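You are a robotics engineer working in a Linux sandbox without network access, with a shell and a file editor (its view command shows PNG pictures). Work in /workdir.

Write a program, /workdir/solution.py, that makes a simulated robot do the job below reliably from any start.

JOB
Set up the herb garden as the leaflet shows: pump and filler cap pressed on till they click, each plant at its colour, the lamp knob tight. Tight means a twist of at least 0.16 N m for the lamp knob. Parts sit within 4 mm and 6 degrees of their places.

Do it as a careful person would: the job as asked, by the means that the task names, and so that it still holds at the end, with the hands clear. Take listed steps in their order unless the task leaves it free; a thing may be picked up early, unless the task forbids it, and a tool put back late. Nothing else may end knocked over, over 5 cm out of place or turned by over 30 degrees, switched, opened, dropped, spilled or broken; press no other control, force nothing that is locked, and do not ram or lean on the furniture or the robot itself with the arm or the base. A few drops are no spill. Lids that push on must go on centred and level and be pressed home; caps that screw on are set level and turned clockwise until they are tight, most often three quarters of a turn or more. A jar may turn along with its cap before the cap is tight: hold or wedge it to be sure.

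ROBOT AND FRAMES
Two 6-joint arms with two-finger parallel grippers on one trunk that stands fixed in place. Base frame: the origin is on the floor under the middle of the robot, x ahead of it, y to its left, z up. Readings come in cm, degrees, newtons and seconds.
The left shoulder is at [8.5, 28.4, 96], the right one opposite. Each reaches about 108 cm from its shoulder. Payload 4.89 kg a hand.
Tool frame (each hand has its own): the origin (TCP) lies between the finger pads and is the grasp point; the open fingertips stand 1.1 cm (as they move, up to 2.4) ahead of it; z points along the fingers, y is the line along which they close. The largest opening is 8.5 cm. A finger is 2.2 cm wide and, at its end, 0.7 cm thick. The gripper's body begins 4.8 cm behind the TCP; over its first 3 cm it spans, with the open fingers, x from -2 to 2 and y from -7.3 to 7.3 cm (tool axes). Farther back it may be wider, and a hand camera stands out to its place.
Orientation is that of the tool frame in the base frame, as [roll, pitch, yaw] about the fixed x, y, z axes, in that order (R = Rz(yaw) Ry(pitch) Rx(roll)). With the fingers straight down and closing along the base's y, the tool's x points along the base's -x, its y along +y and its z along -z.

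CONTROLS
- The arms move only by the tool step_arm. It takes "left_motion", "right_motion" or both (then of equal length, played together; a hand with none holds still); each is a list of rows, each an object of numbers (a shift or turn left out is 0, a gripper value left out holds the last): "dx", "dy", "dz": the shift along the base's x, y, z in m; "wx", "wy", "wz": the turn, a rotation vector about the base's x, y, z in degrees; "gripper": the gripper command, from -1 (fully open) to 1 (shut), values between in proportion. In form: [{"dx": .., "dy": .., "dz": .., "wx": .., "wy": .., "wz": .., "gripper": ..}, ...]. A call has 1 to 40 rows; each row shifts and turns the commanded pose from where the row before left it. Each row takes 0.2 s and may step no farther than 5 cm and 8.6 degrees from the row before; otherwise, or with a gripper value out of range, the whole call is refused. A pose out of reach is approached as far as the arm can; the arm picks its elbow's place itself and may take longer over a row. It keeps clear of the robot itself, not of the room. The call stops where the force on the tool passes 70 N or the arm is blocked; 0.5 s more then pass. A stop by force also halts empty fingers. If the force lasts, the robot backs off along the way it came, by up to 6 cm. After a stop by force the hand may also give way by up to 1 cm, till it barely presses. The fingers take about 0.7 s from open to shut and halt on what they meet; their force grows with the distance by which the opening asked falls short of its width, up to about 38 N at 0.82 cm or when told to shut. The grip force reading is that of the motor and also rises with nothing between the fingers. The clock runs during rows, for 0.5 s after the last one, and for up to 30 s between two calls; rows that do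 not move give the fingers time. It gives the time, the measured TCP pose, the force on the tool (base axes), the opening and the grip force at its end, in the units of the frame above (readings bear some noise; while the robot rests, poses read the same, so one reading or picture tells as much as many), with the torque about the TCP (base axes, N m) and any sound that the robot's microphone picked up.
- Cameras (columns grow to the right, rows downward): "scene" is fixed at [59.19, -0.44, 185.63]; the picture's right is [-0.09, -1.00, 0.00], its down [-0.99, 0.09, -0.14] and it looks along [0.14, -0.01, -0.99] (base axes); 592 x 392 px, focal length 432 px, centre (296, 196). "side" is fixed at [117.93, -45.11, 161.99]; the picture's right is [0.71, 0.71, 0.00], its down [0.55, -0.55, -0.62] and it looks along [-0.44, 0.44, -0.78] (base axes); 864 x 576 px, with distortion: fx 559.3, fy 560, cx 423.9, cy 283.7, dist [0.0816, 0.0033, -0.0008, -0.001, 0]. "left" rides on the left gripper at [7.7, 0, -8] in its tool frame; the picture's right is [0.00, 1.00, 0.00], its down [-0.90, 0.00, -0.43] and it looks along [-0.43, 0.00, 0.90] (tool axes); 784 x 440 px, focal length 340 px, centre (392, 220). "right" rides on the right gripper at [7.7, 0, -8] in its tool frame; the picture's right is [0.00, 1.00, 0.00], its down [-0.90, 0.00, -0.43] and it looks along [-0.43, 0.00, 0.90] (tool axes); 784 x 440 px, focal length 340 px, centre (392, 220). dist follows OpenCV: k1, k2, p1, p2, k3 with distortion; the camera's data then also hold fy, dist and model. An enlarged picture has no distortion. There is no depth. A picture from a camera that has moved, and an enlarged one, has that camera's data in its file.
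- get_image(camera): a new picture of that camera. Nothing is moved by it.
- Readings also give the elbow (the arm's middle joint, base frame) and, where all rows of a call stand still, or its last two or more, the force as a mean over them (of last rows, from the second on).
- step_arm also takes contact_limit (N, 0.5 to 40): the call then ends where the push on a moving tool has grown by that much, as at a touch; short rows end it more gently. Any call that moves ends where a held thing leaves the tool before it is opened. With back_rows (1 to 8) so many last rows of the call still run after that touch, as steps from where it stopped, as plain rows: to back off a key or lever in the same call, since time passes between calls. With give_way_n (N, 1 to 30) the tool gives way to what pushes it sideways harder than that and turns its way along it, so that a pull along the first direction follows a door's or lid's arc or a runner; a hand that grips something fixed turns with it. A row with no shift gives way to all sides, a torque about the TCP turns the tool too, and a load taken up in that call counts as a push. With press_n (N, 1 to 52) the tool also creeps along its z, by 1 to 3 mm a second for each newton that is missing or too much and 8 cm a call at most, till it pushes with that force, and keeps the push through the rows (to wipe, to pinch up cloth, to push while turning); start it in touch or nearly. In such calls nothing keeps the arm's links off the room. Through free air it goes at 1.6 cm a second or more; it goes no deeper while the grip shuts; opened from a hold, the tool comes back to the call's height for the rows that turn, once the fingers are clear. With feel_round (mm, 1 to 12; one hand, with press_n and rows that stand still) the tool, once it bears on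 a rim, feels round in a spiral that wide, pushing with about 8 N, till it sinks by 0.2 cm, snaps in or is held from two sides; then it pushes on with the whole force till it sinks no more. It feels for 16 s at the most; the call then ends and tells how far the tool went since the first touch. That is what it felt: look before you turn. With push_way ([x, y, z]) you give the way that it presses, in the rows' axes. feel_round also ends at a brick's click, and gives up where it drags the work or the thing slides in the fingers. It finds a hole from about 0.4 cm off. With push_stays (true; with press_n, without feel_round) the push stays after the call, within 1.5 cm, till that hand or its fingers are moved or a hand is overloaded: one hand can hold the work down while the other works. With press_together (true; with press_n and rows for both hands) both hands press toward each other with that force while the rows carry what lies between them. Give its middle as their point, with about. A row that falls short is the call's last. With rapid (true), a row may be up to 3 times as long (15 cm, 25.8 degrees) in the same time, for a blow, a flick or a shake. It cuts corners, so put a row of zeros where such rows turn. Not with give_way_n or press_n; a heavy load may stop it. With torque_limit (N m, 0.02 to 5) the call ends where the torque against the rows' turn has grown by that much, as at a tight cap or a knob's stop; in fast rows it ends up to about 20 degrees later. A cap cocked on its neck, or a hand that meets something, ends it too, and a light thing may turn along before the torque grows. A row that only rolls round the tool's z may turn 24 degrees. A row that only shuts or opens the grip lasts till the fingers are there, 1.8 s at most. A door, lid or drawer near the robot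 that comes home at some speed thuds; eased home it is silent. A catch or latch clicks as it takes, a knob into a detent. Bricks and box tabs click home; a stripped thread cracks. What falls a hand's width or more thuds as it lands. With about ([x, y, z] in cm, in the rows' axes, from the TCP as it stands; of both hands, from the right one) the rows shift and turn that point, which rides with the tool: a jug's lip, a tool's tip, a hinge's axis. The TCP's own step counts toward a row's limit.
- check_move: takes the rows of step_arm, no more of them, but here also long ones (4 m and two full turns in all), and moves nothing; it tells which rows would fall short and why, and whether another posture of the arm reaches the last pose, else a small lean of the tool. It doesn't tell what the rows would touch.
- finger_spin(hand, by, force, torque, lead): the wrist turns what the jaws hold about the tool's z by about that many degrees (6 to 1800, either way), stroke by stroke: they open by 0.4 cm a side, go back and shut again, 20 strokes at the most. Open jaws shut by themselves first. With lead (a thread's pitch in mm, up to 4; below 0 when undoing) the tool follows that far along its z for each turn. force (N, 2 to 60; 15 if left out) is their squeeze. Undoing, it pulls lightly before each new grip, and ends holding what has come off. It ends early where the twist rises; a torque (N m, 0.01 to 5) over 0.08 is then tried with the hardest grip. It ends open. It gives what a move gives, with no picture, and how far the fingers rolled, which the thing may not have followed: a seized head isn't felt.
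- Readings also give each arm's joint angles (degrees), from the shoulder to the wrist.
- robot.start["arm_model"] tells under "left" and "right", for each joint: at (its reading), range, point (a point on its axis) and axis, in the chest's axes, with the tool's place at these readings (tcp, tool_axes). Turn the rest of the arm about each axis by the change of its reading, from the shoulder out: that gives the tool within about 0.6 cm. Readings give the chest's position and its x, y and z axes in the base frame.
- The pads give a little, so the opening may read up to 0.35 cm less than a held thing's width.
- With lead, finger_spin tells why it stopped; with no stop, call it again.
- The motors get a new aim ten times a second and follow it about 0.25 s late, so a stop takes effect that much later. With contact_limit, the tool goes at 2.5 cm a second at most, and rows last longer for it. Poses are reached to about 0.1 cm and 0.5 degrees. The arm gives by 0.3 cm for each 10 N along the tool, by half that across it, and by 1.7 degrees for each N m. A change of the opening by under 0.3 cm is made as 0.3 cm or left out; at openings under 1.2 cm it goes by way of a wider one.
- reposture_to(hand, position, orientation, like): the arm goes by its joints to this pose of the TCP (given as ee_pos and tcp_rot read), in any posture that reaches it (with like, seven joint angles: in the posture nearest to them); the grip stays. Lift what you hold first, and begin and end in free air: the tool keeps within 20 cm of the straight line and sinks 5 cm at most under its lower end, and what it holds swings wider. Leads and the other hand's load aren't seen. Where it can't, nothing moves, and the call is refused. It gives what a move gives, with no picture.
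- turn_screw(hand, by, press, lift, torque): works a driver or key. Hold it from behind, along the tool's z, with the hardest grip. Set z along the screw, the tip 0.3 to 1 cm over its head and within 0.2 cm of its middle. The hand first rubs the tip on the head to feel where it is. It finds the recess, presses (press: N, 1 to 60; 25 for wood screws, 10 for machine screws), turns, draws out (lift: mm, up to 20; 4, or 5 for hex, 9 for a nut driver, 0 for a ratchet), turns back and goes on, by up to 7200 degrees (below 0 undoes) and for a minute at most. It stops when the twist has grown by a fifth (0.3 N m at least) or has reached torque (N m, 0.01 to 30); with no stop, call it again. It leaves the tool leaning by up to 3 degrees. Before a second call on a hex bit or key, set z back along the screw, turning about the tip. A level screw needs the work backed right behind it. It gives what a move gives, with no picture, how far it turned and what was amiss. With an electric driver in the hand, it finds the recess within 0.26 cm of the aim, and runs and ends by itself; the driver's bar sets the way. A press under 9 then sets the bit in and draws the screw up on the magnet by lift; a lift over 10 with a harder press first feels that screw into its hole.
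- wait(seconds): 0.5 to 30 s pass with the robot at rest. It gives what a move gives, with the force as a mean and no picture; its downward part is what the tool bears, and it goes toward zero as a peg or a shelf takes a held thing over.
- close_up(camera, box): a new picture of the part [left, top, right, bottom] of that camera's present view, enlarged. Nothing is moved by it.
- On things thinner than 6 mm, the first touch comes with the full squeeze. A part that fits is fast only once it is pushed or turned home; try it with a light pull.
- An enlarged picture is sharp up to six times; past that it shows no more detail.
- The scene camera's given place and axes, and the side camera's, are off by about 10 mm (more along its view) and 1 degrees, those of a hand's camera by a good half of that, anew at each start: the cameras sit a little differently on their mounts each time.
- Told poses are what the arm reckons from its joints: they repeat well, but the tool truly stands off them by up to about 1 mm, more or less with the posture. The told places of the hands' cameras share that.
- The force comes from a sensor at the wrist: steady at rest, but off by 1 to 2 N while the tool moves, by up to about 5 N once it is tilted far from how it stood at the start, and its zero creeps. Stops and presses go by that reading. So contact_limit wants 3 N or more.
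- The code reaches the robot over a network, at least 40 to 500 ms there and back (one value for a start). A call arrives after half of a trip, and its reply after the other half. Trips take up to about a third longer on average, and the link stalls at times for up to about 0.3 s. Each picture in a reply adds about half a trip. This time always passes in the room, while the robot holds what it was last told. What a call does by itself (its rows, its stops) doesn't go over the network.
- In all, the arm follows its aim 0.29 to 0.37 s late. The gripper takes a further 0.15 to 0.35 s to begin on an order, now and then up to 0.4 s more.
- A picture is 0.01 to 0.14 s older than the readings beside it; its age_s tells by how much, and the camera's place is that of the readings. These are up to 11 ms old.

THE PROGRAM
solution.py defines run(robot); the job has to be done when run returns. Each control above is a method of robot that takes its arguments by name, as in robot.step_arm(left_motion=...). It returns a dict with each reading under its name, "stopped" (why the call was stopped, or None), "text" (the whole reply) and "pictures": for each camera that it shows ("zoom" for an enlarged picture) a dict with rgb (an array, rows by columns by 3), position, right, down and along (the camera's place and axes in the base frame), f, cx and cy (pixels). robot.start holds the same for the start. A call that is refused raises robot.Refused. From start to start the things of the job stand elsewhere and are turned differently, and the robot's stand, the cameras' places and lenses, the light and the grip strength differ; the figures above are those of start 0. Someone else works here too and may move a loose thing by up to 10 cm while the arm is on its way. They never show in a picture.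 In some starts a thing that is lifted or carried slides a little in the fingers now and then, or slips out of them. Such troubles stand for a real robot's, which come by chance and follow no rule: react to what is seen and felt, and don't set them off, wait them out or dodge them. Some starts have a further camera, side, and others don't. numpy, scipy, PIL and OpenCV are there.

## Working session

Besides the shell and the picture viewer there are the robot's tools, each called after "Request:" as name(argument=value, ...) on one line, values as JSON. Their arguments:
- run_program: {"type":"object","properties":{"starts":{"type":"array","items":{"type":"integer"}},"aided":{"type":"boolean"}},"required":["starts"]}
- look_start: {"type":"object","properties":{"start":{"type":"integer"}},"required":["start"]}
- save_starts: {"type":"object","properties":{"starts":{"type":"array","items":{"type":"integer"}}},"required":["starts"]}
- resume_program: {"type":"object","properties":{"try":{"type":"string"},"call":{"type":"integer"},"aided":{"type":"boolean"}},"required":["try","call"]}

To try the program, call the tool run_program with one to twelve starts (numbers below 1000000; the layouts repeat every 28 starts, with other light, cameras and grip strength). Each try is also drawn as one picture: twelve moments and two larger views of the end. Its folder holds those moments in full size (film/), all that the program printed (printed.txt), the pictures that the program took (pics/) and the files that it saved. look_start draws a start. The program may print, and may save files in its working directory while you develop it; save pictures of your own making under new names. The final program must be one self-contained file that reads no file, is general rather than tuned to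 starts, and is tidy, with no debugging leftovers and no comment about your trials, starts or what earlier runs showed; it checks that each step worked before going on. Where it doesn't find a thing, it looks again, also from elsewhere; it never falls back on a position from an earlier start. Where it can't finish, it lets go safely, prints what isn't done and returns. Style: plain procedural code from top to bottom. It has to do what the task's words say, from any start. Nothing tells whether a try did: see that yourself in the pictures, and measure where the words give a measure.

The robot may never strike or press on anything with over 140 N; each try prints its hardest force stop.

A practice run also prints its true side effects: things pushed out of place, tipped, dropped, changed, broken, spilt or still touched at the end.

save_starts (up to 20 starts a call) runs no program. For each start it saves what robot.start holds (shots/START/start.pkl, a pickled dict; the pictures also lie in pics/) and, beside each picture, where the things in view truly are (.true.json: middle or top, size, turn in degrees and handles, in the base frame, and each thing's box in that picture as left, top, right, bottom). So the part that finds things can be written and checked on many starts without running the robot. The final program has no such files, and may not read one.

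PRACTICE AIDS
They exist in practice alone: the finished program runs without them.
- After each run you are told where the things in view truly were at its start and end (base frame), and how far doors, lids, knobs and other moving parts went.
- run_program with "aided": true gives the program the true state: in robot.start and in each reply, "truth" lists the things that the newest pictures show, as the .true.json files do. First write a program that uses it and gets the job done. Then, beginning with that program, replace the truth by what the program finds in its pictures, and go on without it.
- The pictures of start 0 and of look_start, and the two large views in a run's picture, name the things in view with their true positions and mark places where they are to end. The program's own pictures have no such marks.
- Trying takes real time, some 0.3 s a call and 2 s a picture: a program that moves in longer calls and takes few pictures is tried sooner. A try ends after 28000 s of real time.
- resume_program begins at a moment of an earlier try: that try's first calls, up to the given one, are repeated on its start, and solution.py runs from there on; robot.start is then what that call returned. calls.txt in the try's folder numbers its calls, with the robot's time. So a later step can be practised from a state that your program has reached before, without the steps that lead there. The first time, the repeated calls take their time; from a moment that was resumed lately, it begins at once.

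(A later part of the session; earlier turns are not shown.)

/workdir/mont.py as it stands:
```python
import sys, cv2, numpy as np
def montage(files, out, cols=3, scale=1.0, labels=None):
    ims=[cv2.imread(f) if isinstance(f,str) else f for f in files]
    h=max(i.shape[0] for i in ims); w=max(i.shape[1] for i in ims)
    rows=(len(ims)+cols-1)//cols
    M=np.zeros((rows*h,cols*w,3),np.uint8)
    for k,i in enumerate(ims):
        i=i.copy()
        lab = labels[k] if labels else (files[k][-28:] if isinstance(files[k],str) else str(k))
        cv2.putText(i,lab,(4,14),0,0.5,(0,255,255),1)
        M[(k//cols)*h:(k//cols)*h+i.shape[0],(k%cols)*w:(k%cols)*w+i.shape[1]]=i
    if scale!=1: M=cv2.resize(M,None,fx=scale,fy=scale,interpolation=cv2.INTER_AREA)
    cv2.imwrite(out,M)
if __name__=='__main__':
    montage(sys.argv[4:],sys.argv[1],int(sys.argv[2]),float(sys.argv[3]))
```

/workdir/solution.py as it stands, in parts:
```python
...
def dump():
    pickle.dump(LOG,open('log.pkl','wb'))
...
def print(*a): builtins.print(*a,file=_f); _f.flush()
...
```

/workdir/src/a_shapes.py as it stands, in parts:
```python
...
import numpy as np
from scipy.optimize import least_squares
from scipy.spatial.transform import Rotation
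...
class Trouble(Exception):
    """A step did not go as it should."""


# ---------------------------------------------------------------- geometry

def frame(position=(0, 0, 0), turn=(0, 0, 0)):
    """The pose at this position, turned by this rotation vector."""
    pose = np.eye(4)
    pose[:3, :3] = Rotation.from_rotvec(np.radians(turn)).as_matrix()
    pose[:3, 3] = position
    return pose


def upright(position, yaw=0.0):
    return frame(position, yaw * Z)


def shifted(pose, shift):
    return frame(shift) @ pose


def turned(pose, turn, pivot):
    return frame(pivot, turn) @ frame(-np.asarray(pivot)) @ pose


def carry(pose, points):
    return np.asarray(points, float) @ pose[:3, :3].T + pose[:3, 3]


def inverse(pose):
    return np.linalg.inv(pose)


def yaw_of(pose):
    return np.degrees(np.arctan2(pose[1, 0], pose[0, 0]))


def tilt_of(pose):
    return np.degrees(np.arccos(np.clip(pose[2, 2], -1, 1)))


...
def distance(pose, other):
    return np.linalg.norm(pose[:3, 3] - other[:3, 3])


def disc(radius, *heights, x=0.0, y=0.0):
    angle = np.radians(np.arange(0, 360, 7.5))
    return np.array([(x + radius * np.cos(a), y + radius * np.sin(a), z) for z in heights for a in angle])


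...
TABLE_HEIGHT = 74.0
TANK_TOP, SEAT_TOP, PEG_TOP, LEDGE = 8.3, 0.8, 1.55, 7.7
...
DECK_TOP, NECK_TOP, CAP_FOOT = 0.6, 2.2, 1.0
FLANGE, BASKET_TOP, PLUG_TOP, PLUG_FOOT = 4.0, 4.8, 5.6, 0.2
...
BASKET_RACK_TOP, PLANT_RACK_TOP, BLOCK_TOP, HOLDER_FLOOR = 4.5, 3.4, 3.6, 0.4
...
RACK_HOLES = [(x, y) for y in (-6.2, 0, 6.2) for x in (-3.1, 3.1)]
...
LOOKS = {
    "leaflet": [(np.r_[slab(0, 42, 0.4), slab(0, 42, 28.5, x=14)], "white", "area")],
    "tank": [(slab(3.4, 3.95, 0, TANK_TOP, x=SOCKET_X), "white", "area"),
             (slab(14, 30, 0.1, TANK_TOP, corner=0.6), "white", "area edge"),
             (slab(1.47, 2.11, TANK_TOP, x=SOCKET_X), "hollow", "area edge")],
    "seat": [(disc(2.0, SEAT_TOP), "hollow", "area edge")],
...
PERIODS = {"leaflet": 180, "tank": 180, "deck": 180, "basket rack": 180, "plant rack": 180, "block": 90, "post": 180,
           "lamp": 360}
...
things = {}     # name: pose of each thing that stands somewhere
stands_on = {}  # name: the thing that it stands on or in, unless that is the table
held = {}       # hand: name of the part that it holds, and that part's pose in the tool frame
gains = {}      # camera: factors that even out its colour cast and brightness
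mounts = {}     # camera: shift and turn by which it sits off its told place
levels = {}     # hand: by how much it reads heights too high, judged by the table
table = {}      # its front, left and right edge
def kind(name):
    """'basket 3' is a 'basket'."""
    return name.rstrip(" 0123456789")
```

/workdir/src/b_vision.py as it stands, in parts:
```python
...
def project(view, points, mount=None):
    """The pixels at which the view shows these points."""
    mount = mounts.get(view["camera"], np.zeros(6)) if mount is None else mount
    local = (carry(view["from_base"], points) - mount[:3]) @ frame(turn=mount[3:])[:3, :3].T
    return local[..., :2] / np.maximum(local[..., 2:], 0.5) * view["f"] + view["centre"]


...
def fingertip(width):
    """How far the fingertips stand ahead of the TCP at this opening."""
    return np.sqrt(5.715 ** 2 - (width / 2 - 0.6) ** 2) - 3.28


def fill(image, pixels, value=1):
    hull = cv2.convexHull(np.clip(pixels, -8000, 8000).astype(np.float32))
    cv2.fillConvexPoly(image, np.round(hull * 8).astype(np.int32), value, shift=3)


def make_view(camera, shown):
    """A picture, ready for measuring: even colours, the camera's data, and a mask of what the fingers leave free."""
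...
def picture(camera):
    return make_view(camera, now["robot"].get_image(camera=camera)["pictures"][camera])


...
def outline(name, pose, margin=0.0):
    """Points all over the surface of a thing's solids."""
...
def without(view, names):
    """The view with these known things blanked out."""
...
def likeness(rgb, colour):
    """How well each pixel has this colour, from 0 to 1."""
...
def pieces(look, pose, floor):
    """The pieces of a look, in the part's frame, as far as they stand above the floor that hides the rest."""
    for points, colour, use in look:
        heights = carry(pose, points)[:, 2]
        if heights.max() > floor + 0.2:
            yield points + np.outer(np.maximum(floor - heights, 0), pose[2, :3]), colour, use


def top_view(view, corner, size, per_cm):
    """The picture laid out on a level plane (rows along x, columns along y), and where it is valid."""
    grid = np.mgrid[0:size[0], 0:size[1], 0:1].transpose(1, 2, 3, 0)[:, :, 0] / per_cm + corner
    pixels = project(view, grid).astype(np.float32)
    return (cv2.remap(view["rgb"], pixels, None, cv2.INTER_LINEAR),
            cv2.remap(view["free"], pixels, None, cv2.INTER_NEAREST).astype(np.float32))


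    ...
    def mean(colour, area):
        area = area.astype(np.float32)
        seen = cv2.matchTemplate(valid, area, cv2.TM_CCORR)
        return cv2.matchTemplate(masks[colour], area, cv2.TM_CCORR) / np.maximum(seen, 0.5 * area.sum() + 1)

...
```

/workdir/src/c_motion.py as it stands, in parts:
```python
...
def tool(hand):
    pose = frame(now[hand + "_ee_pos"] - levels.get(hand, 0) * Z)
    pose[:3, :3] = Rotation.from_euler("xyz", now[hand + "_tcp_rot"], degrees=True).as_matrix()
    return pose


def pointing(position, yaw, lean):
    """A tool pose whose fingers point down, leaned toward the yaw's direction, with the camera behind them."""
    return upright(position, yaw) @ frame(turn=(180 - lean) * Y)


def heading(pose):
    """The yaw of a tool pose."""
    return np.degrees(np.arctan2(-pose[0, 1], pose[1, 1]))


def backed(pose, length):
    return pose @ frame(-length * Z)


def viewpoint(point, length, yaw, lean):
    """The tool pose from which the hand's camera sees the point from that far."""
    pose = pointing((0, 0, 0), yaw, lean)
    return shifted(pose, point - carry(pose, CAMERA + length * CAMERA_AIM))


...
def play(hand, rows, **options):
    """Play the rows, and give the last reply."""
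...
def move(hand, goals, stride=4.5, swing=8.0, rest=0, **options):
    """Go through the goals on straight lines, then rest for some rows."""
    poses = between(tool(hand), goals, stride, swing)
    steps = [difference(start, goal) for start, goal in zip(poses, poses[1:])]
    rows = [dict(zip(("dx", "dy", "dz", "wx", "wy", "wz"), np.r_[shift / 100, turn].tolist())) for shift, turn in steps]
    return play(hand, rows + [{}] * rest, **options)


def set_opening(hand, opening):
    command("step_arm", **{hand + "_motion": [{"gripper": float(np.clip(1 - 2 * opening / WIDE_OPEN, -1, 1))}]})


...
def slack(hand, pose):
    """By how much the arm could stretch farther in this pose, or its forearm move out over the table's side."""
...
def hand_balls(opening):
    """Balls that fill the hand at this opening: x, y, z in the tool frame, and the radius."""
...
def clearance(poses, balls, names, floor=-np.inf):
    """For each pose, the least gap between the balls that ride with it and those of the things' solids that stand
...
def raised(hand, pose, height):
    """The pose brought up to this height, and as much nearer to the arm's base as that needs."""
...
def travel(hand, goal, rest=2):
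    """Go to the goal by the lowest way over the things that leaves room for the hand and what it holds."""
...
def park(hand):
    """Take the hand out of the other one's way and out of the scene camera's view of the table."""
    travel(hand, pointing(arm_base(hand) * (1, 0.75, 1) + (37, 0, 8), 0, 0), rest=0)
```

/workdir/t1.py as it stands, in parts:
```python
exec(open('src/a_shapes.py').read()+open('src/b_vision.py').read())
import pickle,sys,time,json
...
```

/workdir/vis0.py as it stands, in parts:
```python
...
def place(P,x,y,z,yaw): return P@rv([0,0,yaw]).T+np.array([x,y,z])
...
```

View /workdir/v/a.png

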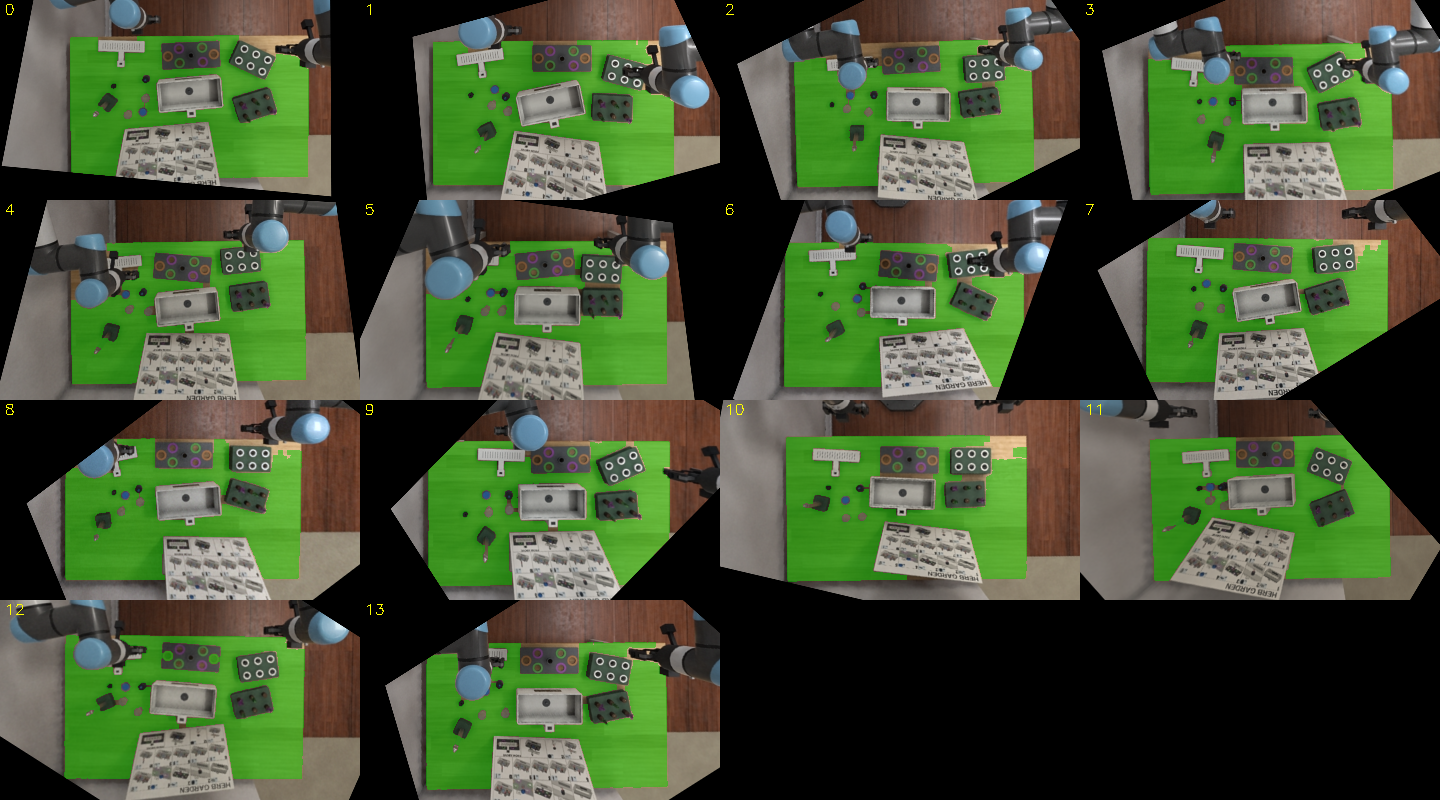

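```bash
cd /workdir && python3 - <<'EOF'
a=open('src/a_shapes.py').read()
a=a.replace('''    """A step did not go as it should."""
''','''    """A step did not go as it should."""


class Slipped(Trouble):
    """A part left the fingers."""
''')
a=a.replace("stands_on = {}  # name: the thing that it stands on or in, unless that is the table","stands_on = {}  # name: the thing that it stands on or in, unless that is the table\nsunk = {}       # name: how deep it stands in that thing")
a=a.replace("held = {}       # hand: name of the part that it holds, and that part's pose in the tool frame","held = {}       # hand: the name of the part that it holds, its width, and its pose in the tool frame (grip)")
open('src/a_shapes.py','w').write(a)
EOF
cat > src/d_find.py <<'EOF'
# ---------------------------------------------------------------- finding things

ON_THE_TABLE = ["leaflet", "deck", "tank", "basket rack", "plant rack", "block", "lamp", "cap", "pump", "knob",
                "dome 1", "dome 2"]
LEAST_SCORES = {"dome": 0.7, "tank": 0.3, "leaflet": 0.2}


def riders(name):
    """All that stands on or in this thing."""
    return [rider for other in stands_on if stands_on[other] == name for rider in [other] + riders(other)]


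def carriers(name):
    """The things under this one, from the lowest up, and the thing itself."""
    return (carriers(stands_on[name]) if name in stands_on else []) + [name]


def relocate(name, pose):
    change = pose @ inverse(things[name])
    for other in [name] + riders(name):
        things[other] = change @ things[other]


def put_on(name, carrier, pose, depth):
    things[name], stands_on[name], sunk[name] = pose, carrier, depth


def floor_of(name):
    """The height of what surrounds the thing."""
    return things[name][2, 3] + sunk[name] if name in stands_on else things[name][2, 3]


def spins(name, pose, limit=180):
    """The pose, turned to all the yaws within the limit that make a difference for this thing."""
    limit = min(limit, PERIODS.get(kind(name), 0) / 2)
    return [pose @ upright((0, 0, 0), yaw) for yaw in np.linspace(-limit, limit, 2 * int(np.ceil(limit / 5)) + 1)]


def ground_of(name):
    return None if name in stands_on or name in ("leaflet", "deck", "tank") else "wood"


def in_sight(view, name):
    """The share of the thing that lies in the free part of the view."""
    pixels = project(view, outline(name, things[name])).astype(np.float32)
    return cv2.remap(view["free"], pixels[None], None, cv2.INTER_NEAREST).mean()


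def locate(view, name, reach=2.5):
    """Look for the thing within reach of where it was. If the view shows it, note its place."""
    def away(other):
        return np.hypot(*(things[other][:3, 3] - eye(view))[:2])

    look, floor = LOOKS[kind(name)], floor_of(name)
    others = [other for other in things if other not in carriers(name) and things[other][2, 3] + 6 > floor]
    view = without(view, [other for other in others if other in riders(name) or away(other) < away(name)])
    sought = without(view, others) if reach > 5 else view
    poses = spins(name, things[name], 180 if reach > 5 else 10)
    score, pose = search(sought, look, poses, (reach, reach), floor, ground_of(name))[0]
    if score < LEAST_SCORES.get(kind(name), 0.35):
        return False
    relocate(name, fit([view], look, pose, [X, Y], [Z] * (kind(name) in PERIODS), floor)[0])
    return True


def look_around(hand):
    """Take a picture and bring up to date the places of the things on the table that it shows well."""
    view = picture(hand)
    for name in list(things):
        if name not in stands_on and name != "leaflet" and distance(things[name], tool(hand)) < 45:
            if in_sight(view, name) > 0.8 and not locate(view, name):
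                locate(view, name, 13)
    return view


def look_at(hand, point, length, yaw=0):
    """Bring the hand's camera over the point, leaning the hand as far as the reach demands."""
    for lean in range(0, 50, 5):
        for turn in (0, 20, 40):
            pose = viewpoint(point, length, yaw + turn * SIDES[hand], lean)
            if slack(hand, pose) > 0.5 and clearance([pose], hand_balls(now[hand + "_width"]), things)[0] > 2:
                return travel(hand, pose)
    raise Trouble(f"the {hand} camera cannot be brought over the place")


def search_table(view, name):
    """Look for a thing all over the table, in a view of the scene camera."""
    look = LOOKS["full rack" if name == "basket rack" and not riders(name) else kind(name)]
    start = upright((90, 0, TABLE_HEIGHT), yaw_of(things.get(name, np.eye(4))))
    view = without(view, [other for other in things if name not in carriers(other)])
    score, pose = search(view, look, spins(name, start), (35, 60), ground=ground_of(name), count=2)[0]
    if score < LEAST_SCORES.get(kind(name), 0.35):
        return False
    things.setdefault(name, pose)
    relocate(name, pose)
    return True


def find(hand, name, view):
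    """Find the thing in this view, or else from farther off and from other sides, or else with the scene camera."""
    if locate(view, name) or name not in stands_on and locate(view, name, 13):
        return
    for yaw in (0, 50, -50, None):
        if yaw is None:
            park(hand)
            search_table(picture("scene"), name)
        look_at(hand, things[name][:3, 3], 32, yaw or 0)
        view = picture(hand)
        if locate(view, name) or locate(view, name, 15):
            return
    raise Trouble(f"the {name} was not found")


def measure_table(view):
    corner = np.array([40, -90, TABLE_HEIGHT])
    rgb, valid = top_view(view, corner, (200, 360), 2)
    wood = cv2.morphologyEx((likeness(rgb, "wood") * valid > 0.5).astype(np.uint8), cv2.MORPH_OPEN, np.ones((5, 5)))
    _, labels, stats, _ = cv2.connectedComponentsWithStats(wood)
    top = labels == 1 + np.argmax(stats[1:, cv2.CC_STAT_AREA])
    rows, columns = top[top.any(axis=1)], top.T[top.any(axis=0)]
    table["front"] = corner[0] + np.percentile(np.argmax(columns, axis=1), 25) / 2
    table["right"] = corner[1] + np.percentile(np.argmax(rows, axis=1), 40) / 2
    table["left"] = corner[1] + (359 - np.percentile(np.argmax(rows[:, ::-1], axis=1), 25)) / 2


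def calibrate(hand):
    """Find how the hand's camera sits on its mount, from views of the deck's rings from several sides."""
    for _ in range(3):
        look_at(hand, things["deck"][:3, 3], 38)
        views = [picture(hand)]
        find(hand, "deck", views[0])
        for yaw, lean, length in [(30, 20, 34), (80, 0, 32), (120, -10, 32), (0, -10, 28), (-40, 0, 30)]:
            pose = viewpoint(things["deck"][:3, 3], length, -SIDES[hand] * yaw, lean)
            if slack(hand, pose) > 0.5 and clearance([pose], hand_balls(now[hand + "_width"]), things)[0] > 3:
                travel(hand, pose)
                views.append(picture(hand))
        pose, share = fit(views, LOOKS["deck"], things["deck"], [X, Y, Z], [Z], leeway=1.2, calibrate=True)
        if share > 0.9:
            levels[hand] = pose[2, 3] - TABLE_HEIGHT
            things["deck"] = shifted(pose, -levels[hand] * Z)
            return
        del mounts[hand]
    raise Trouble(f"the {hand} camera could not be calibrated")


def name_plants(hand):
    """Tell the plants in the rack apart by the colour of what grows on their plugs."""
    amounts = np.zeros((len(RACK_HOLES), 2))
    for yaw in (-25, 25):
        look_at(hand, things["plant rack"][:3, 3] + 6 * Z, 28, yaw)
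        view = picture(hand)
        find(hand, "plant rack", view)
        for hole, (x, y) in enumerate(RACK_HOLES):
            crown = np.zeros_like(view["free"])
            fill(crown, project(view, carry(things["plant rack"], disc(1.5, 7.5, 9.5, x=x, y=y))))
            amounts[hole] += [likeness(view["rgb"], colour)[crown > 0].mean() for colour in ("purple", "green")]
    amounts = np.sqrt(amounts / amounts.max(axis=0))
    costs = np.c_[-amounts, np.zeros(len(amounts))].repeat(2, axis=1)
    for hole, index in zip(*linear_sum_assignment(costs)):
        name = f"{('basil', 'rosemary', 'seed plug')[index // 2]} {index % 2 + 1}"
        pose = things["plant rack"] @ frame((*RACK_HOLES[hole], HOLDER_FLOOR))
        put_on(name, "plant rack", pose, PLANT_RACK_TOP - HOLDER_FLOOR)


def survey():
    """Find all the parts, first roughly with the scene camera, then with the hands' cameras."""
    for hand in SIDES:
        move(hand, [shifted(tool(hand), max(104 - tool(hand)[2, 3], 0) * Z)])
        park(hand)
    view = picture("scene")
    measure_table(view)
    for name in ON_THE_TABLE:
        if not search_table(view, name):
            raise Trouble(f"the {name} was not found")
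    for number, (x, y) in enumerate(RACK_HOLES, 1):
        pose = things["basket rack"] @ frame((x, y, BASKET_RACK_TOP - FLANGE))
        put_on(f"basket {number}", "basket rack", pose, FLANGE)
    put_on("post", "block", things["block"] @ frame(HOLDER_FLOOR * Z), BLOCK_TOP - HOLDER_FLOOR)
    for hand in SIDES:
        calibrate(hand)
        for name in ["basket rack"] if hand == "left" else ["lamp", "cap", "tank"]:
            look_at(hand, things[name][:3, 3], 38)
            look_around(hand)
        if hand == "left":
            name_plants(hand)
            park(hand)


EOF
cat > src/e_handle.py <<'EOF'
# ---------------------------------------------------------------- handling parts

# How a part is gripped: where along its x; the yaws of the hand with the part's width there; the height of the
# fingertips on it; how far behind the tips the pads bear; the spare opening; and the hand's leans that will do.
PLANT_GRIP = (0, {0: 2.2}, 4.3, 0.6, 2.4, (0, 6, 12, 18, 24, 30))
GRIPS = {
    "pump": (0, {0: 3.6}, 1.3, 1.0, 1.4, (0, 5, 10, 15, 20, 25, 30)),
    "deck": (0, {-25: 2.95, 0: 2.95, 25: 2.95}, 0.8, 0.6, 1.6, (0, 4, 8, 12, 16, 20)),
    "cap": (0, {0: 3.65}, 0.2, 0.55, 1.4, (0, 5, 10, 15, 20, 25)),
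    "basket": (0, {0: 3.6}, FLANGE + 0.15, 0.35, 1.0, (0, 5, 10)),
    "basil": PLANT_GRIP, "rosemary": PLANT_GRIP, "seed plug": PLANT_GRIP,
    "dome": (0, {0: 4.3}, 1.7, 1.0, 1.2, (0, 6, 12, 18, 24, 30)),
    "post": (0, {0: 2.0, 90: 1.4}, 13.0, 1.1, 2.4, (25, 30, 35, 40, 45, 50, 55, 60)),
    "lamp": (-2.9, {0: 2.6}, 0.25, 0.6, 2.0, (0, 5, 10, 15)),
    "knob": (0, {0: 2.75}, 0.3, 0.55, 1.4, (0, 6, 12, 18, 24, 30)),
}


def alike(name, pose):
    """The poses in which the part is as good as in this one."""
    return [pose @ upright((0, 0, 0), yaw) for yaw in range(0, 360, PERIODS.get(kind(name), 15))]


def best_of(hand, poses, balls, names, floor, rise):
    """The cost and the index of the best of these tool poses. The hand also needs room up to the rise above it."""
    costs = np.full(len(poses), np.inf)
    for index, pose in enumerate(poses):
        ways = [pose, shifted(pose, rise / 2 * Z), shifted(pose, rise * Z), backed(pose, 2), backed(pose, 5)]
        spare = min(slack(hand, ways[0]), slack(hand, ways[2]))
        gap = clearance(ways, balls, names, floor).min() if spare > 0.2 else -1
        if gap > 0.05:
            costs[index] = 1.5 / min(gap, 2.0) + 0.5 / min(spare, 2.0) + abs(heading(pose)) / 150
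    return costs.min(), int(np.argmin(costs))


def choose_grip(hand, name, goal, depth):
    """The best grip for taking the part and for bringing it to the goal: its tool pose, width and opening."""
    x, widths, height, bearing, spare, leans = GRIPS[kind(name)]
    others = [other for other in things if other != name and other not in riders(name)]
    choices = []
    for lean in leans:
        for yaw, width in widths.items():
            up = height + bearing * np.cos(np.radians(lean)) + 1.1 * abs(np.sin(np.radians(lean)))
            grip = backed(pointing((x, 0, up), yaw, lean), fingertip(width) - bearing)
            balls = hand_balls(width + spare)
            picks = [pose @ grip for pose in alike(name, things[name])]
            places = [pose @ grip for pose in alike(name, goal)]
            cost, index = best_of(hand, picks, balls, others, floor_of(name), sunk.get(name, 0) + 1.5)
            if cost < np.inf:
                cost += best_of(hand, places, balls, others, goal[2, 3] + depth, depth + 2)[0] + abs(lean) / 15
                choices.append((cost, picks[index], width, width + spare))
    if not choices or min(choice[0] for choice in choices) == np.inf:
        raise Trouble(f"there is no room or reach to grip the {name}")
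    return min(choices, key=lambda choice: choice[0])[1:]


def see(hand, name):
    """Take a picture and measure the thing and what it stands on. Gives how far it is from where it was thought."""
    before = things[name]
    view = look_around(hand)
    for other in carriers(name)[:-1]:
        locate(view, other)
    find(hand, name, view)
    return distance(before, things[name])


def take_hold(hand, name, goal, depth):
    """Look at the part from just above, go down to it and shut the fingers on it."""
    for _ in range(4):
        pose, width, opening = choose_grip(hand, name, goal, depth)
        if abs(now[hand + "_width"] - opening) > 0.3:
            set_opening(hand, opening)
        travel(hand, backed(pose, 8))
        if see(hand, name) < 1.5 and distance(tool(hand), pose) < 10:
            break
    pose, width, opening = choose_grip(hand, name, goal, depth)
    travel(hand, backed(pose, 5), rest=0)
    if move(hand, [pose], stride=0.3, rest=2, contact_limit=7)["stopped"]:
        raise Trouble(f"the fingers met something on their way down to the {name}")
    set_opening(hand, 0)
    if abs(now[hand + "_width"] - width) > 0.4:
        raise Trouble(f"the fingers did not close on the {name}")
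    return inverse(tool(hand)) @ things[name]


def pick_up(hand, name, goal, depth):
    grip = take_hold(hand, name, goal, depth)
    if kind(name) not in PERIODS:
        grip[1, 3] = 0
    held[hand] = {"name": name, "grip": grip, "width": now[hand + "_width"]}
    del things[name]
    stands_on.pop(name, None)
    move(hand, [shifted(tool(hand), (sunk.pop(name, 0) + 1.2) * Z)], stride=0.8)


def part_pose(hand):
    return tool(hand) @ held[hand]["grip"]


def measure_grip(hand, view):
    """See how the part sits in the fingers, in which it may have slid or turned."""
    axes = tool(hand)[:3, :3].T
    pose, share = fit([view], LOOKS[kind(held[hand]["name"])], part_pose(hand), axes, axes[1], leeway=0.4,
                      pivot=tool(hand)[:3, 3] + 1.5 * axes[2])
    if share > 0.5:
        held[hand]["grip"] = inverse(tool(hand)) @ pose


def tool_for(hand, goal, depth):
    """The best tool pose that has the held part at the goal."""
    name = held[hand]["name"]
    poses = [pose @ inverse(held[hand]["grip"]) for pose in alike(name, goal)]
    cost, index = best_of(hand, poses, hand_balls(now[hand + "_width"] + 1), things, goal[2, 3] + depth - 0.3, depth + 1)
    if cost == np.inf:
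        raise Trouble(f"there is no room or reach to set the {name} in its place")
    return poses[index]


def hover(hand, carrier, place, depth, height):
    """Hold the part this high over its place and measure both. Gives the tool pose that has the part in its place."""
    for _ in range(3):
        before = things[carrier]
        travel(hand, raised(hand, shifted(tool_for(hand, before @ place, depth), height * Z), 0))
        view = picture(hand)
        measure_grip(hand, view)
        name, root = held[hand]["name"], carriers(carrier)[0]
        things[name] = part_pose(hand)
        view = without(view, [name])
        del things[name]
        if name != "deck":
            find(hand, root, view)
        if distance(before, things[carrier]) < 1:
            break
    return tool_for(hand, things[carrier] @ place, depth)


def lower(hand, goal, height, force=4):
    """Come down on the goal from this height till the part touches. Gives how much too high it then stands."""
    move(hand, [shifted(goal, height * Z)], stride=1.5, rest=2)
    move(hand, [shifted(goal, -0.35 * Z)], stride=0.12, contact_limit=force)
    return tool(hand)[2, 3] - goal[2, 3]


def press(hand, force, rows=10, **options):
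    return play(hand, [{}] * rows, press_n=force, push_way=[0, 0, -1], **options)


def let_go(hand):
    """Ease off, open the fingers and draw the hand back."""
    name = held.pop(hand)["name"]
    set_opening(hand, now[hand + "_width"] + GRIPS[kind(name)][4])
    move(hand, [backed(tool(hand), 3), backed(tool(hand), 8)], stride=1.5, rest=2)


def install(hand, name, carrier, place, depth, height, seat):
    """Bring a part to its place on the carrier, seat it, and see that it sits there."""
    pick_up(hand, name, things[carrier] @ place, depth)
    goal = hover(hand, carrier, place, depth, height)
    seat(hand, goal, depth)
    put_on(name, carrier, part_pose(hand), depth)
    let_go(hand)
    things[name] = things[carrier] @ place
    view = picture(hand)
    locate(view, carriers(carrier)[0])
    locate(view, name)
    now["off"] = (inverse(things[carrier] @ place) @ things[name])[:3, 3]


EOF
cat > src/f_steps.py <<'EOF'
# ---------------------------------------------------------------- the steps

def click_on(hand, goal, depth):
    lower(hand, goal, 2.0, 6)
    if "snap" not in str(press(hand, 32).get("heard")):
        press(hand, 36, feel_round=4)
    move(hand, [shifted(tool(hand), 0.8 * Z)], stride=0.3)


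def set_in(hand, goal, depth):
    lower(hand, goal, depth + 0.6)


def fit_pump():
    install("right", "pump", "tank", frame(SEAT_TOP * Z), 0, 9.5, click_on)
    park("right")


def fit_deck():
    look_at("left", things["tank"][:3, 3] + TANK_TOP * Z, 28)
    find("left", "tank", picture("left"))
    install("left", "deck", "tank", frame(LEDGE * Z), DECK_TOP, 2.5, set_in)


STEPS = [("finding the parts", survey), ("the pump", fit_pump), ("the deck", fit_deck)]


def run(robot):
    now.update(robot.start, robot=robot)
    for _, step in STEPS:
        step()
EOF
sed -i 's/from scipy.optimize import least_squares/from scipy.optimize import least_squares, linear_sum_assignment/' src/a_shapes.py
cat > dev.py <<'EOF'


# ================================================================ DEV HOOKS
import pickle, time, traceback, base64, zlib
_log = open('log.txt', 'w'); _t0 = time.time(); _n = [0]; _pics = []; _drawn = {}
STATE = ('things', 'stands_on', 'sunk', 'held', 'gains', 'mounts', 'levels', 'table')
def log(*a):
    print('[%d %.0f]' % (_n[0], time.time() - _t0), *a, file=_log); _log.flush()
def r_(v, k=2): return ' '.join(('%.' + str(k) + 'f') % x for x in np.ravel(v))
def P_(p): return '(%s y%.1f t%.1f)' % (r_(p[:3, 3]), yaw_of(p), tilt_of(p))
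class Counted:
    def __init__(s, robot): s.r = robot; s.start = robot.start; s.Refused = robot.Refused
    def __getattr__(s, name):
        def call(**kw):
            try: r = getattr(s.r, name)(**kw)
            except s.r.Refused as e:
                log('REFUSED', name, e); raise
            _n[0] += 1
            if name not in ('get_image', 'close_up'):
                h = kw.get('hand') or ('left' if 'left_motion' in kw else 'right')
                opts = {k: v for k, v in kw.items() if not k.endswith('motion') and k != 'push_way'}
                T = frame(r[h + '_ee_pos']); T[:3, :3] = Rotation.from_euler('xyz', r[h + '_tcp_rot'], degrees=True).as_matrix()
                extra = [l for l in r['text'].split('\n') if l and not l.startswith(('left_', 'right_', 'chest', 't:'))]
                log('  .', name if name != 'step_arm' else len(kw.get(h + '_motion')), h[0], r_(T[:3, 3]), 'y%.1f l%.1f' % (heading(T), 180 - tilt_of(T)), 'F', r_(r[h + '_wrist_force'], 1), 'M', r_(r[h + '_wrist_torque']), 'w', r[h + '_width'], opts or '', ' / '.join(extra))
            return r
        return call
def _wrap(name, after):
    f = globals()[name]
    def g(*a, **k):
        r = f(*a, **k); after(r, *a, **k); return r
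    globals()[name] = g
def _key(look): return next((k for k, v in LOOKS.items() if v is look), '?')
def _after_view(v, camera, shown):
    v['id'] = _n[0]
    _pics.append(dict(id=_n[0], camera=camera, jpg=cv2.imencode('.png', np.asarray(shown['rgb']))[1], shown={k: x for k, x in shown.items() if k != 'rgb'},
                      now={k: x for k, x in now.items() if k.startswith(('left_', 'right_'))}, state=pickle.dumps({k: globals()[k] for k in STATE}), drawn=_drawn.setdefault(_n[0], [])))
def _after_fit(r, views, look, pose, *a, **k):
    log('    fit', _key(look), 'pic', views[0]['id'], P_(r[0]), 'share %.2f' % r[1], 'moved', r_(r[0][:3, 3] - pose[:3, 3]))
    _drawn[views[0]['id']].append((_key(look), r[0], k.get('floor', a[2] if len(a) > 2 else 0)))
_depth = [0]; _search = search
def search(view, look, poses, reach, *a, **k):
    _depth[0] += 1; r = _search(view, look, poses, reach, *a, **k); _depth[0] -= 1
    if not _depth[0]: log('    search', _key(look), 'pic', view['id'], 'reach', reach[0], 'score %.2f' % r[0][0], P_(r[0][1]))
    return r
_wrap('make_view', _after_view); _wrap('fit', _after_fit)
_wrap('lower', lambda r, *a, **k: log('  lower: high by %.2f' % r))
_wrap('install', lambda r, h, name, *a, **k: log('INSTALLED', name))
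_wrap('measure_grip', lambda r, h, v: log('  grip', r_(held[h]['grip'][:3, 3]), 'part', P_(part_pose(h))))
_wrap('choose_grip', lambda r, h, name, *a, **k: log('  choose', name, r_(r[0][:3, 3]), 'y%.0f l%.0f' % (heading(r[0]), 180 - tilt_of(r[0])), 'slack %.1f' % slack(h, r[0])))
_saved = {}
def checkpoint(label):
    _saved[label] = (_n[0], pickle.dumps({k: globals()[k] for k in STATE}))
    log('=====', label, 'call', _n[0], 't', now.get('t'))
def _step(index, step):
    def g():
        checkpoint(index); step()
    return g
_run = run
def run(robot):
    first = 0
    if RESUME:
        first, _n[0], state, model = pickle.loads(zlib.decompress(base64.b64decode(RESUME)))
        for k, v in pickle.loads(state).items(): globals()[k].update(v)
        robot.start.setdefault('arm_model', model)
    _saved['model'] = robot.start['arm_model']
    try:
        if 'experiment' in globals():
            now.update(robot.start, robot=Counted(robot)); experiment()
        else:
            STEPS[:] = [(w, _step(i, s)) for i, (w, s) in enumerate(STEPS)][first if isinstance(first, int) else 0:LAST]
            _run(Counted(robot))
    except Exception:
        log(traceback.format_exc()); print(traceback.format_exc()[-300:])
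    checkpoint('end')
    pickle.dump(_saved, open('saved.pkl', 'wb')); pickle.dump(_pics, open('views.pkl', 'wb'))
EOF
cat > build.py <<'EOF'
"""build.py [dev [last=N] [from=RUN:LABEL] [exp=file]]"""
import sys,glob,pickle,zlib,base64
src=''.join(open(f).read() for f in sorted(glob.glob('src/*.py')))
if len(sys.argv)>1:
    o=dict(a.split('=') for a in sys.argv[2:]); res=''
    if 'from' in o:
        run,label=o['from'].split(':'); d=glob.glob(f'runs/{int(run):03d}_*')[0]; s=pickle.load(open(d+'/saved.pkl','rb'))
        label=int(label) if label.isdigit() else label
        n,state=s[label]; res=base64.b64encode(zlib.compress(pickle.dumps((int(o.get('step',label)) if 'step' in o else label,n,state,s['model'])))).decode(); print('resume',d,'call',n)
    src+=f"\nRESUME={res!r}\nLAST={o.get('last')}\n"+open('dev.py').read()+(open(o['exp']).read() if 'exp' in o else '')
open('solution.py','w').write(src); compile(src,'s','exec')
EOF
cat > show.py <<'EOF'
"""show.py RUN id id ... [cols=3] [scale=.8] [crop=l,t,r,b] [plain=1] -> v/a.png"""
import sys,glob,pickle
exec(''.join(open(f).read() for f in sorted(glob.glob('src/*.py'))))
from mont import montage
_c={}
def load(run):
    if run not in _c: _c[run]={p['id']:p for p in pickle.load(open(glob.glob(f'runs/{int(run):03d}_*')[0]+'/views.pkl','rb'))}
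    return _c[run]
def restore(p):
    for k,v in pickle.loads(p['state']).items(): globals()[k].clear(); globals()[k].update(v)
    now.update(p['now']); v=make_view(p['camera'],{**p['shown'],'rgb':cv2.imdecode(p['jpg'],1)}); return v
def overlay(view,items,k=1,mask=True):
    im=np.clip((np.maximum(view['rgb'][:,:,::-1],0)/255)**.8*290,0,255).astype(np.uint8).copy()
    if mask: im[view['free']==0]=im[view['free']==0]//2+np.array([50,0,0],np.uint8)
    im=cv2.resize(im,None,fx=k,fy=k,interpolation=cv2.INTER_CUBIC)
    for look,pose,floor in items:
        for pts,c,use in pieces(LOOKS[look] if isinstance(look,str) else look,pose,floor):
            if use: cv2.polylines(im,[np.round(cv2.convexHull((np.clip(project(view,carry(pose,pts))+.5,-3000,3000)*k-.5).astype(np.float32))*16).astype(np.int32)],True,(0,0,255),1,cv2.LINE_AA,4)
    return im
if __name__=='__main__':
    o=dict(a.split('=') for a in sys.argv[2:] if '=' in a); ids=[a for a in sys.argv[2:] if '=' not in a]; ims=[]
    k=int(o.get('k',1))
    for i in ids:
        run,j=i.split(':') if ':' in i else (sys.argv[1],i)
        p=load(run)[int(j)]; v=restore(p); im=overlay(v,[] if 'plain' in o else [d for d in p['drawn'] if d[0] in LOOKS],k,'plain' not in o)
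        if 'crop' in o: l,t,r,b=[int(x)*k for x in o['crop'].split(',')]; im=im[t:b,l:r]
        ims.append(im)
    montage(ims,o.get('out','v/a.png'),int(o.get('cols',3)),float(o.get('scale',.7)),ids)
EOF
python3 build.py dev
```

```text
(no output)
```

Request:
run_program(starts=[0], aided=true)

```text
start 0: the program ran to its end; ended at 147 s after 75 calls; force stops 0; side effects: none; picture: runs/008_start0/film.png
truly, at the start (base frame, cm): garden tank middle [89.2, 4.0, 78.1], turned -85.0 degrees; planting deck middle [69.6, 4.8, 75.1], turned -88.0 degrees; grow basket middle [71.7, 41.4, 76.9], turned -116.0 degrees; purple basil seedling middle [95.5, 42.8, 78.8], turned -73.0 degrees; grow basket middle [69.0, 35.8, 76.9], turned -116.0 degrees; purple basil seedling middle [93.1, 29.1, 78.8], turned -23.0 degrees; grow basket middle [66.3, 30.2, 76.9], turned -116.0 degrees; rosemary seedling middle [99.1, 30.9, 79.9], turned 27.0 degrees; grow basket middle [77.3, 38.7, 76.9], turned -116.0 degrees; rosemary seedling middle [91.3, 35.1, 79.9], turned 77.0 degrees; grow basket middle [74.6, 33.1, 76.9], turned -116.0 degrees; seed plug middle [89.6, 41.0, 77.2], turned 127.0 degrees; grow basket middle [71.9, 27.5, 76.9], turned -116.0 degrees; seed plug middle [97.3, 36.8, 77.2], turned 177.0 degrees; clear dome middle [90.4, -17.7, 75.8], turned -64.0 degrees; clear dome middle [98.4, -26.5, 75.8], turned -104.0 degrees
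truly, at the end (base frame, cm): garden tank middle [89.2, 4.0, 78.1], turned -85.0 degrees; planting deck middle [87.5, 3.9, 82.5], turned -86.0 degrees; grow basket middle [71.7, 41.4, 76.9], turned -116.0 degrees; purple basil seedling middle [95.5, 42.8, 78.8], turned -73.0 degrees; grow basket middle [69.0, 35.8, 76.9], turned -116.0 degrees; purple basil seedling middle [93.1, 29.1, 78.8], turned -23.0 degrees; grow basket middle [66.3, 30.2, 76.9], turned -116.0 degrees; rosemary seedling middle [99.1, 30.9, 79.9], turned 27.0 degrees; grow basket middle [77.3, 38.7, 76.9], turned -116.0 degrees; rosemary seedling middle [91.3, 35.1, 79.9], turned 77.0 degrees; grow basket middle [74.6, 33.1, 76.9], turned -116.0 degrees; seed plug middle [89.6, 41.0, 77.2], turned 127.0 degrees; grow basket middle [71.9, 27.5, 76.9], turned -116.0 degrees; seed plug middle [97.3, 36.8, 77.2], turned 177.0 degrees; clear dome middle [90.4, -17.7, 75.8], turned -64.0 degrees; clear dome middle [98.4, -26.5, 75.8], turned -104.0 degrees
r_cm = slide(view, look, poses, reach, floor, ground)
                                  ~~~~~^^^^^^^^^^^^^^^^^^^^^^^^^^^^^^^^^^^^^^^^^
  File "solution.py", line 319, in slide
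    main = next(carry(poses[0], points) for points, _, use in pieces(look, poses[0], floor) if "area" in use)
StopIteration
```

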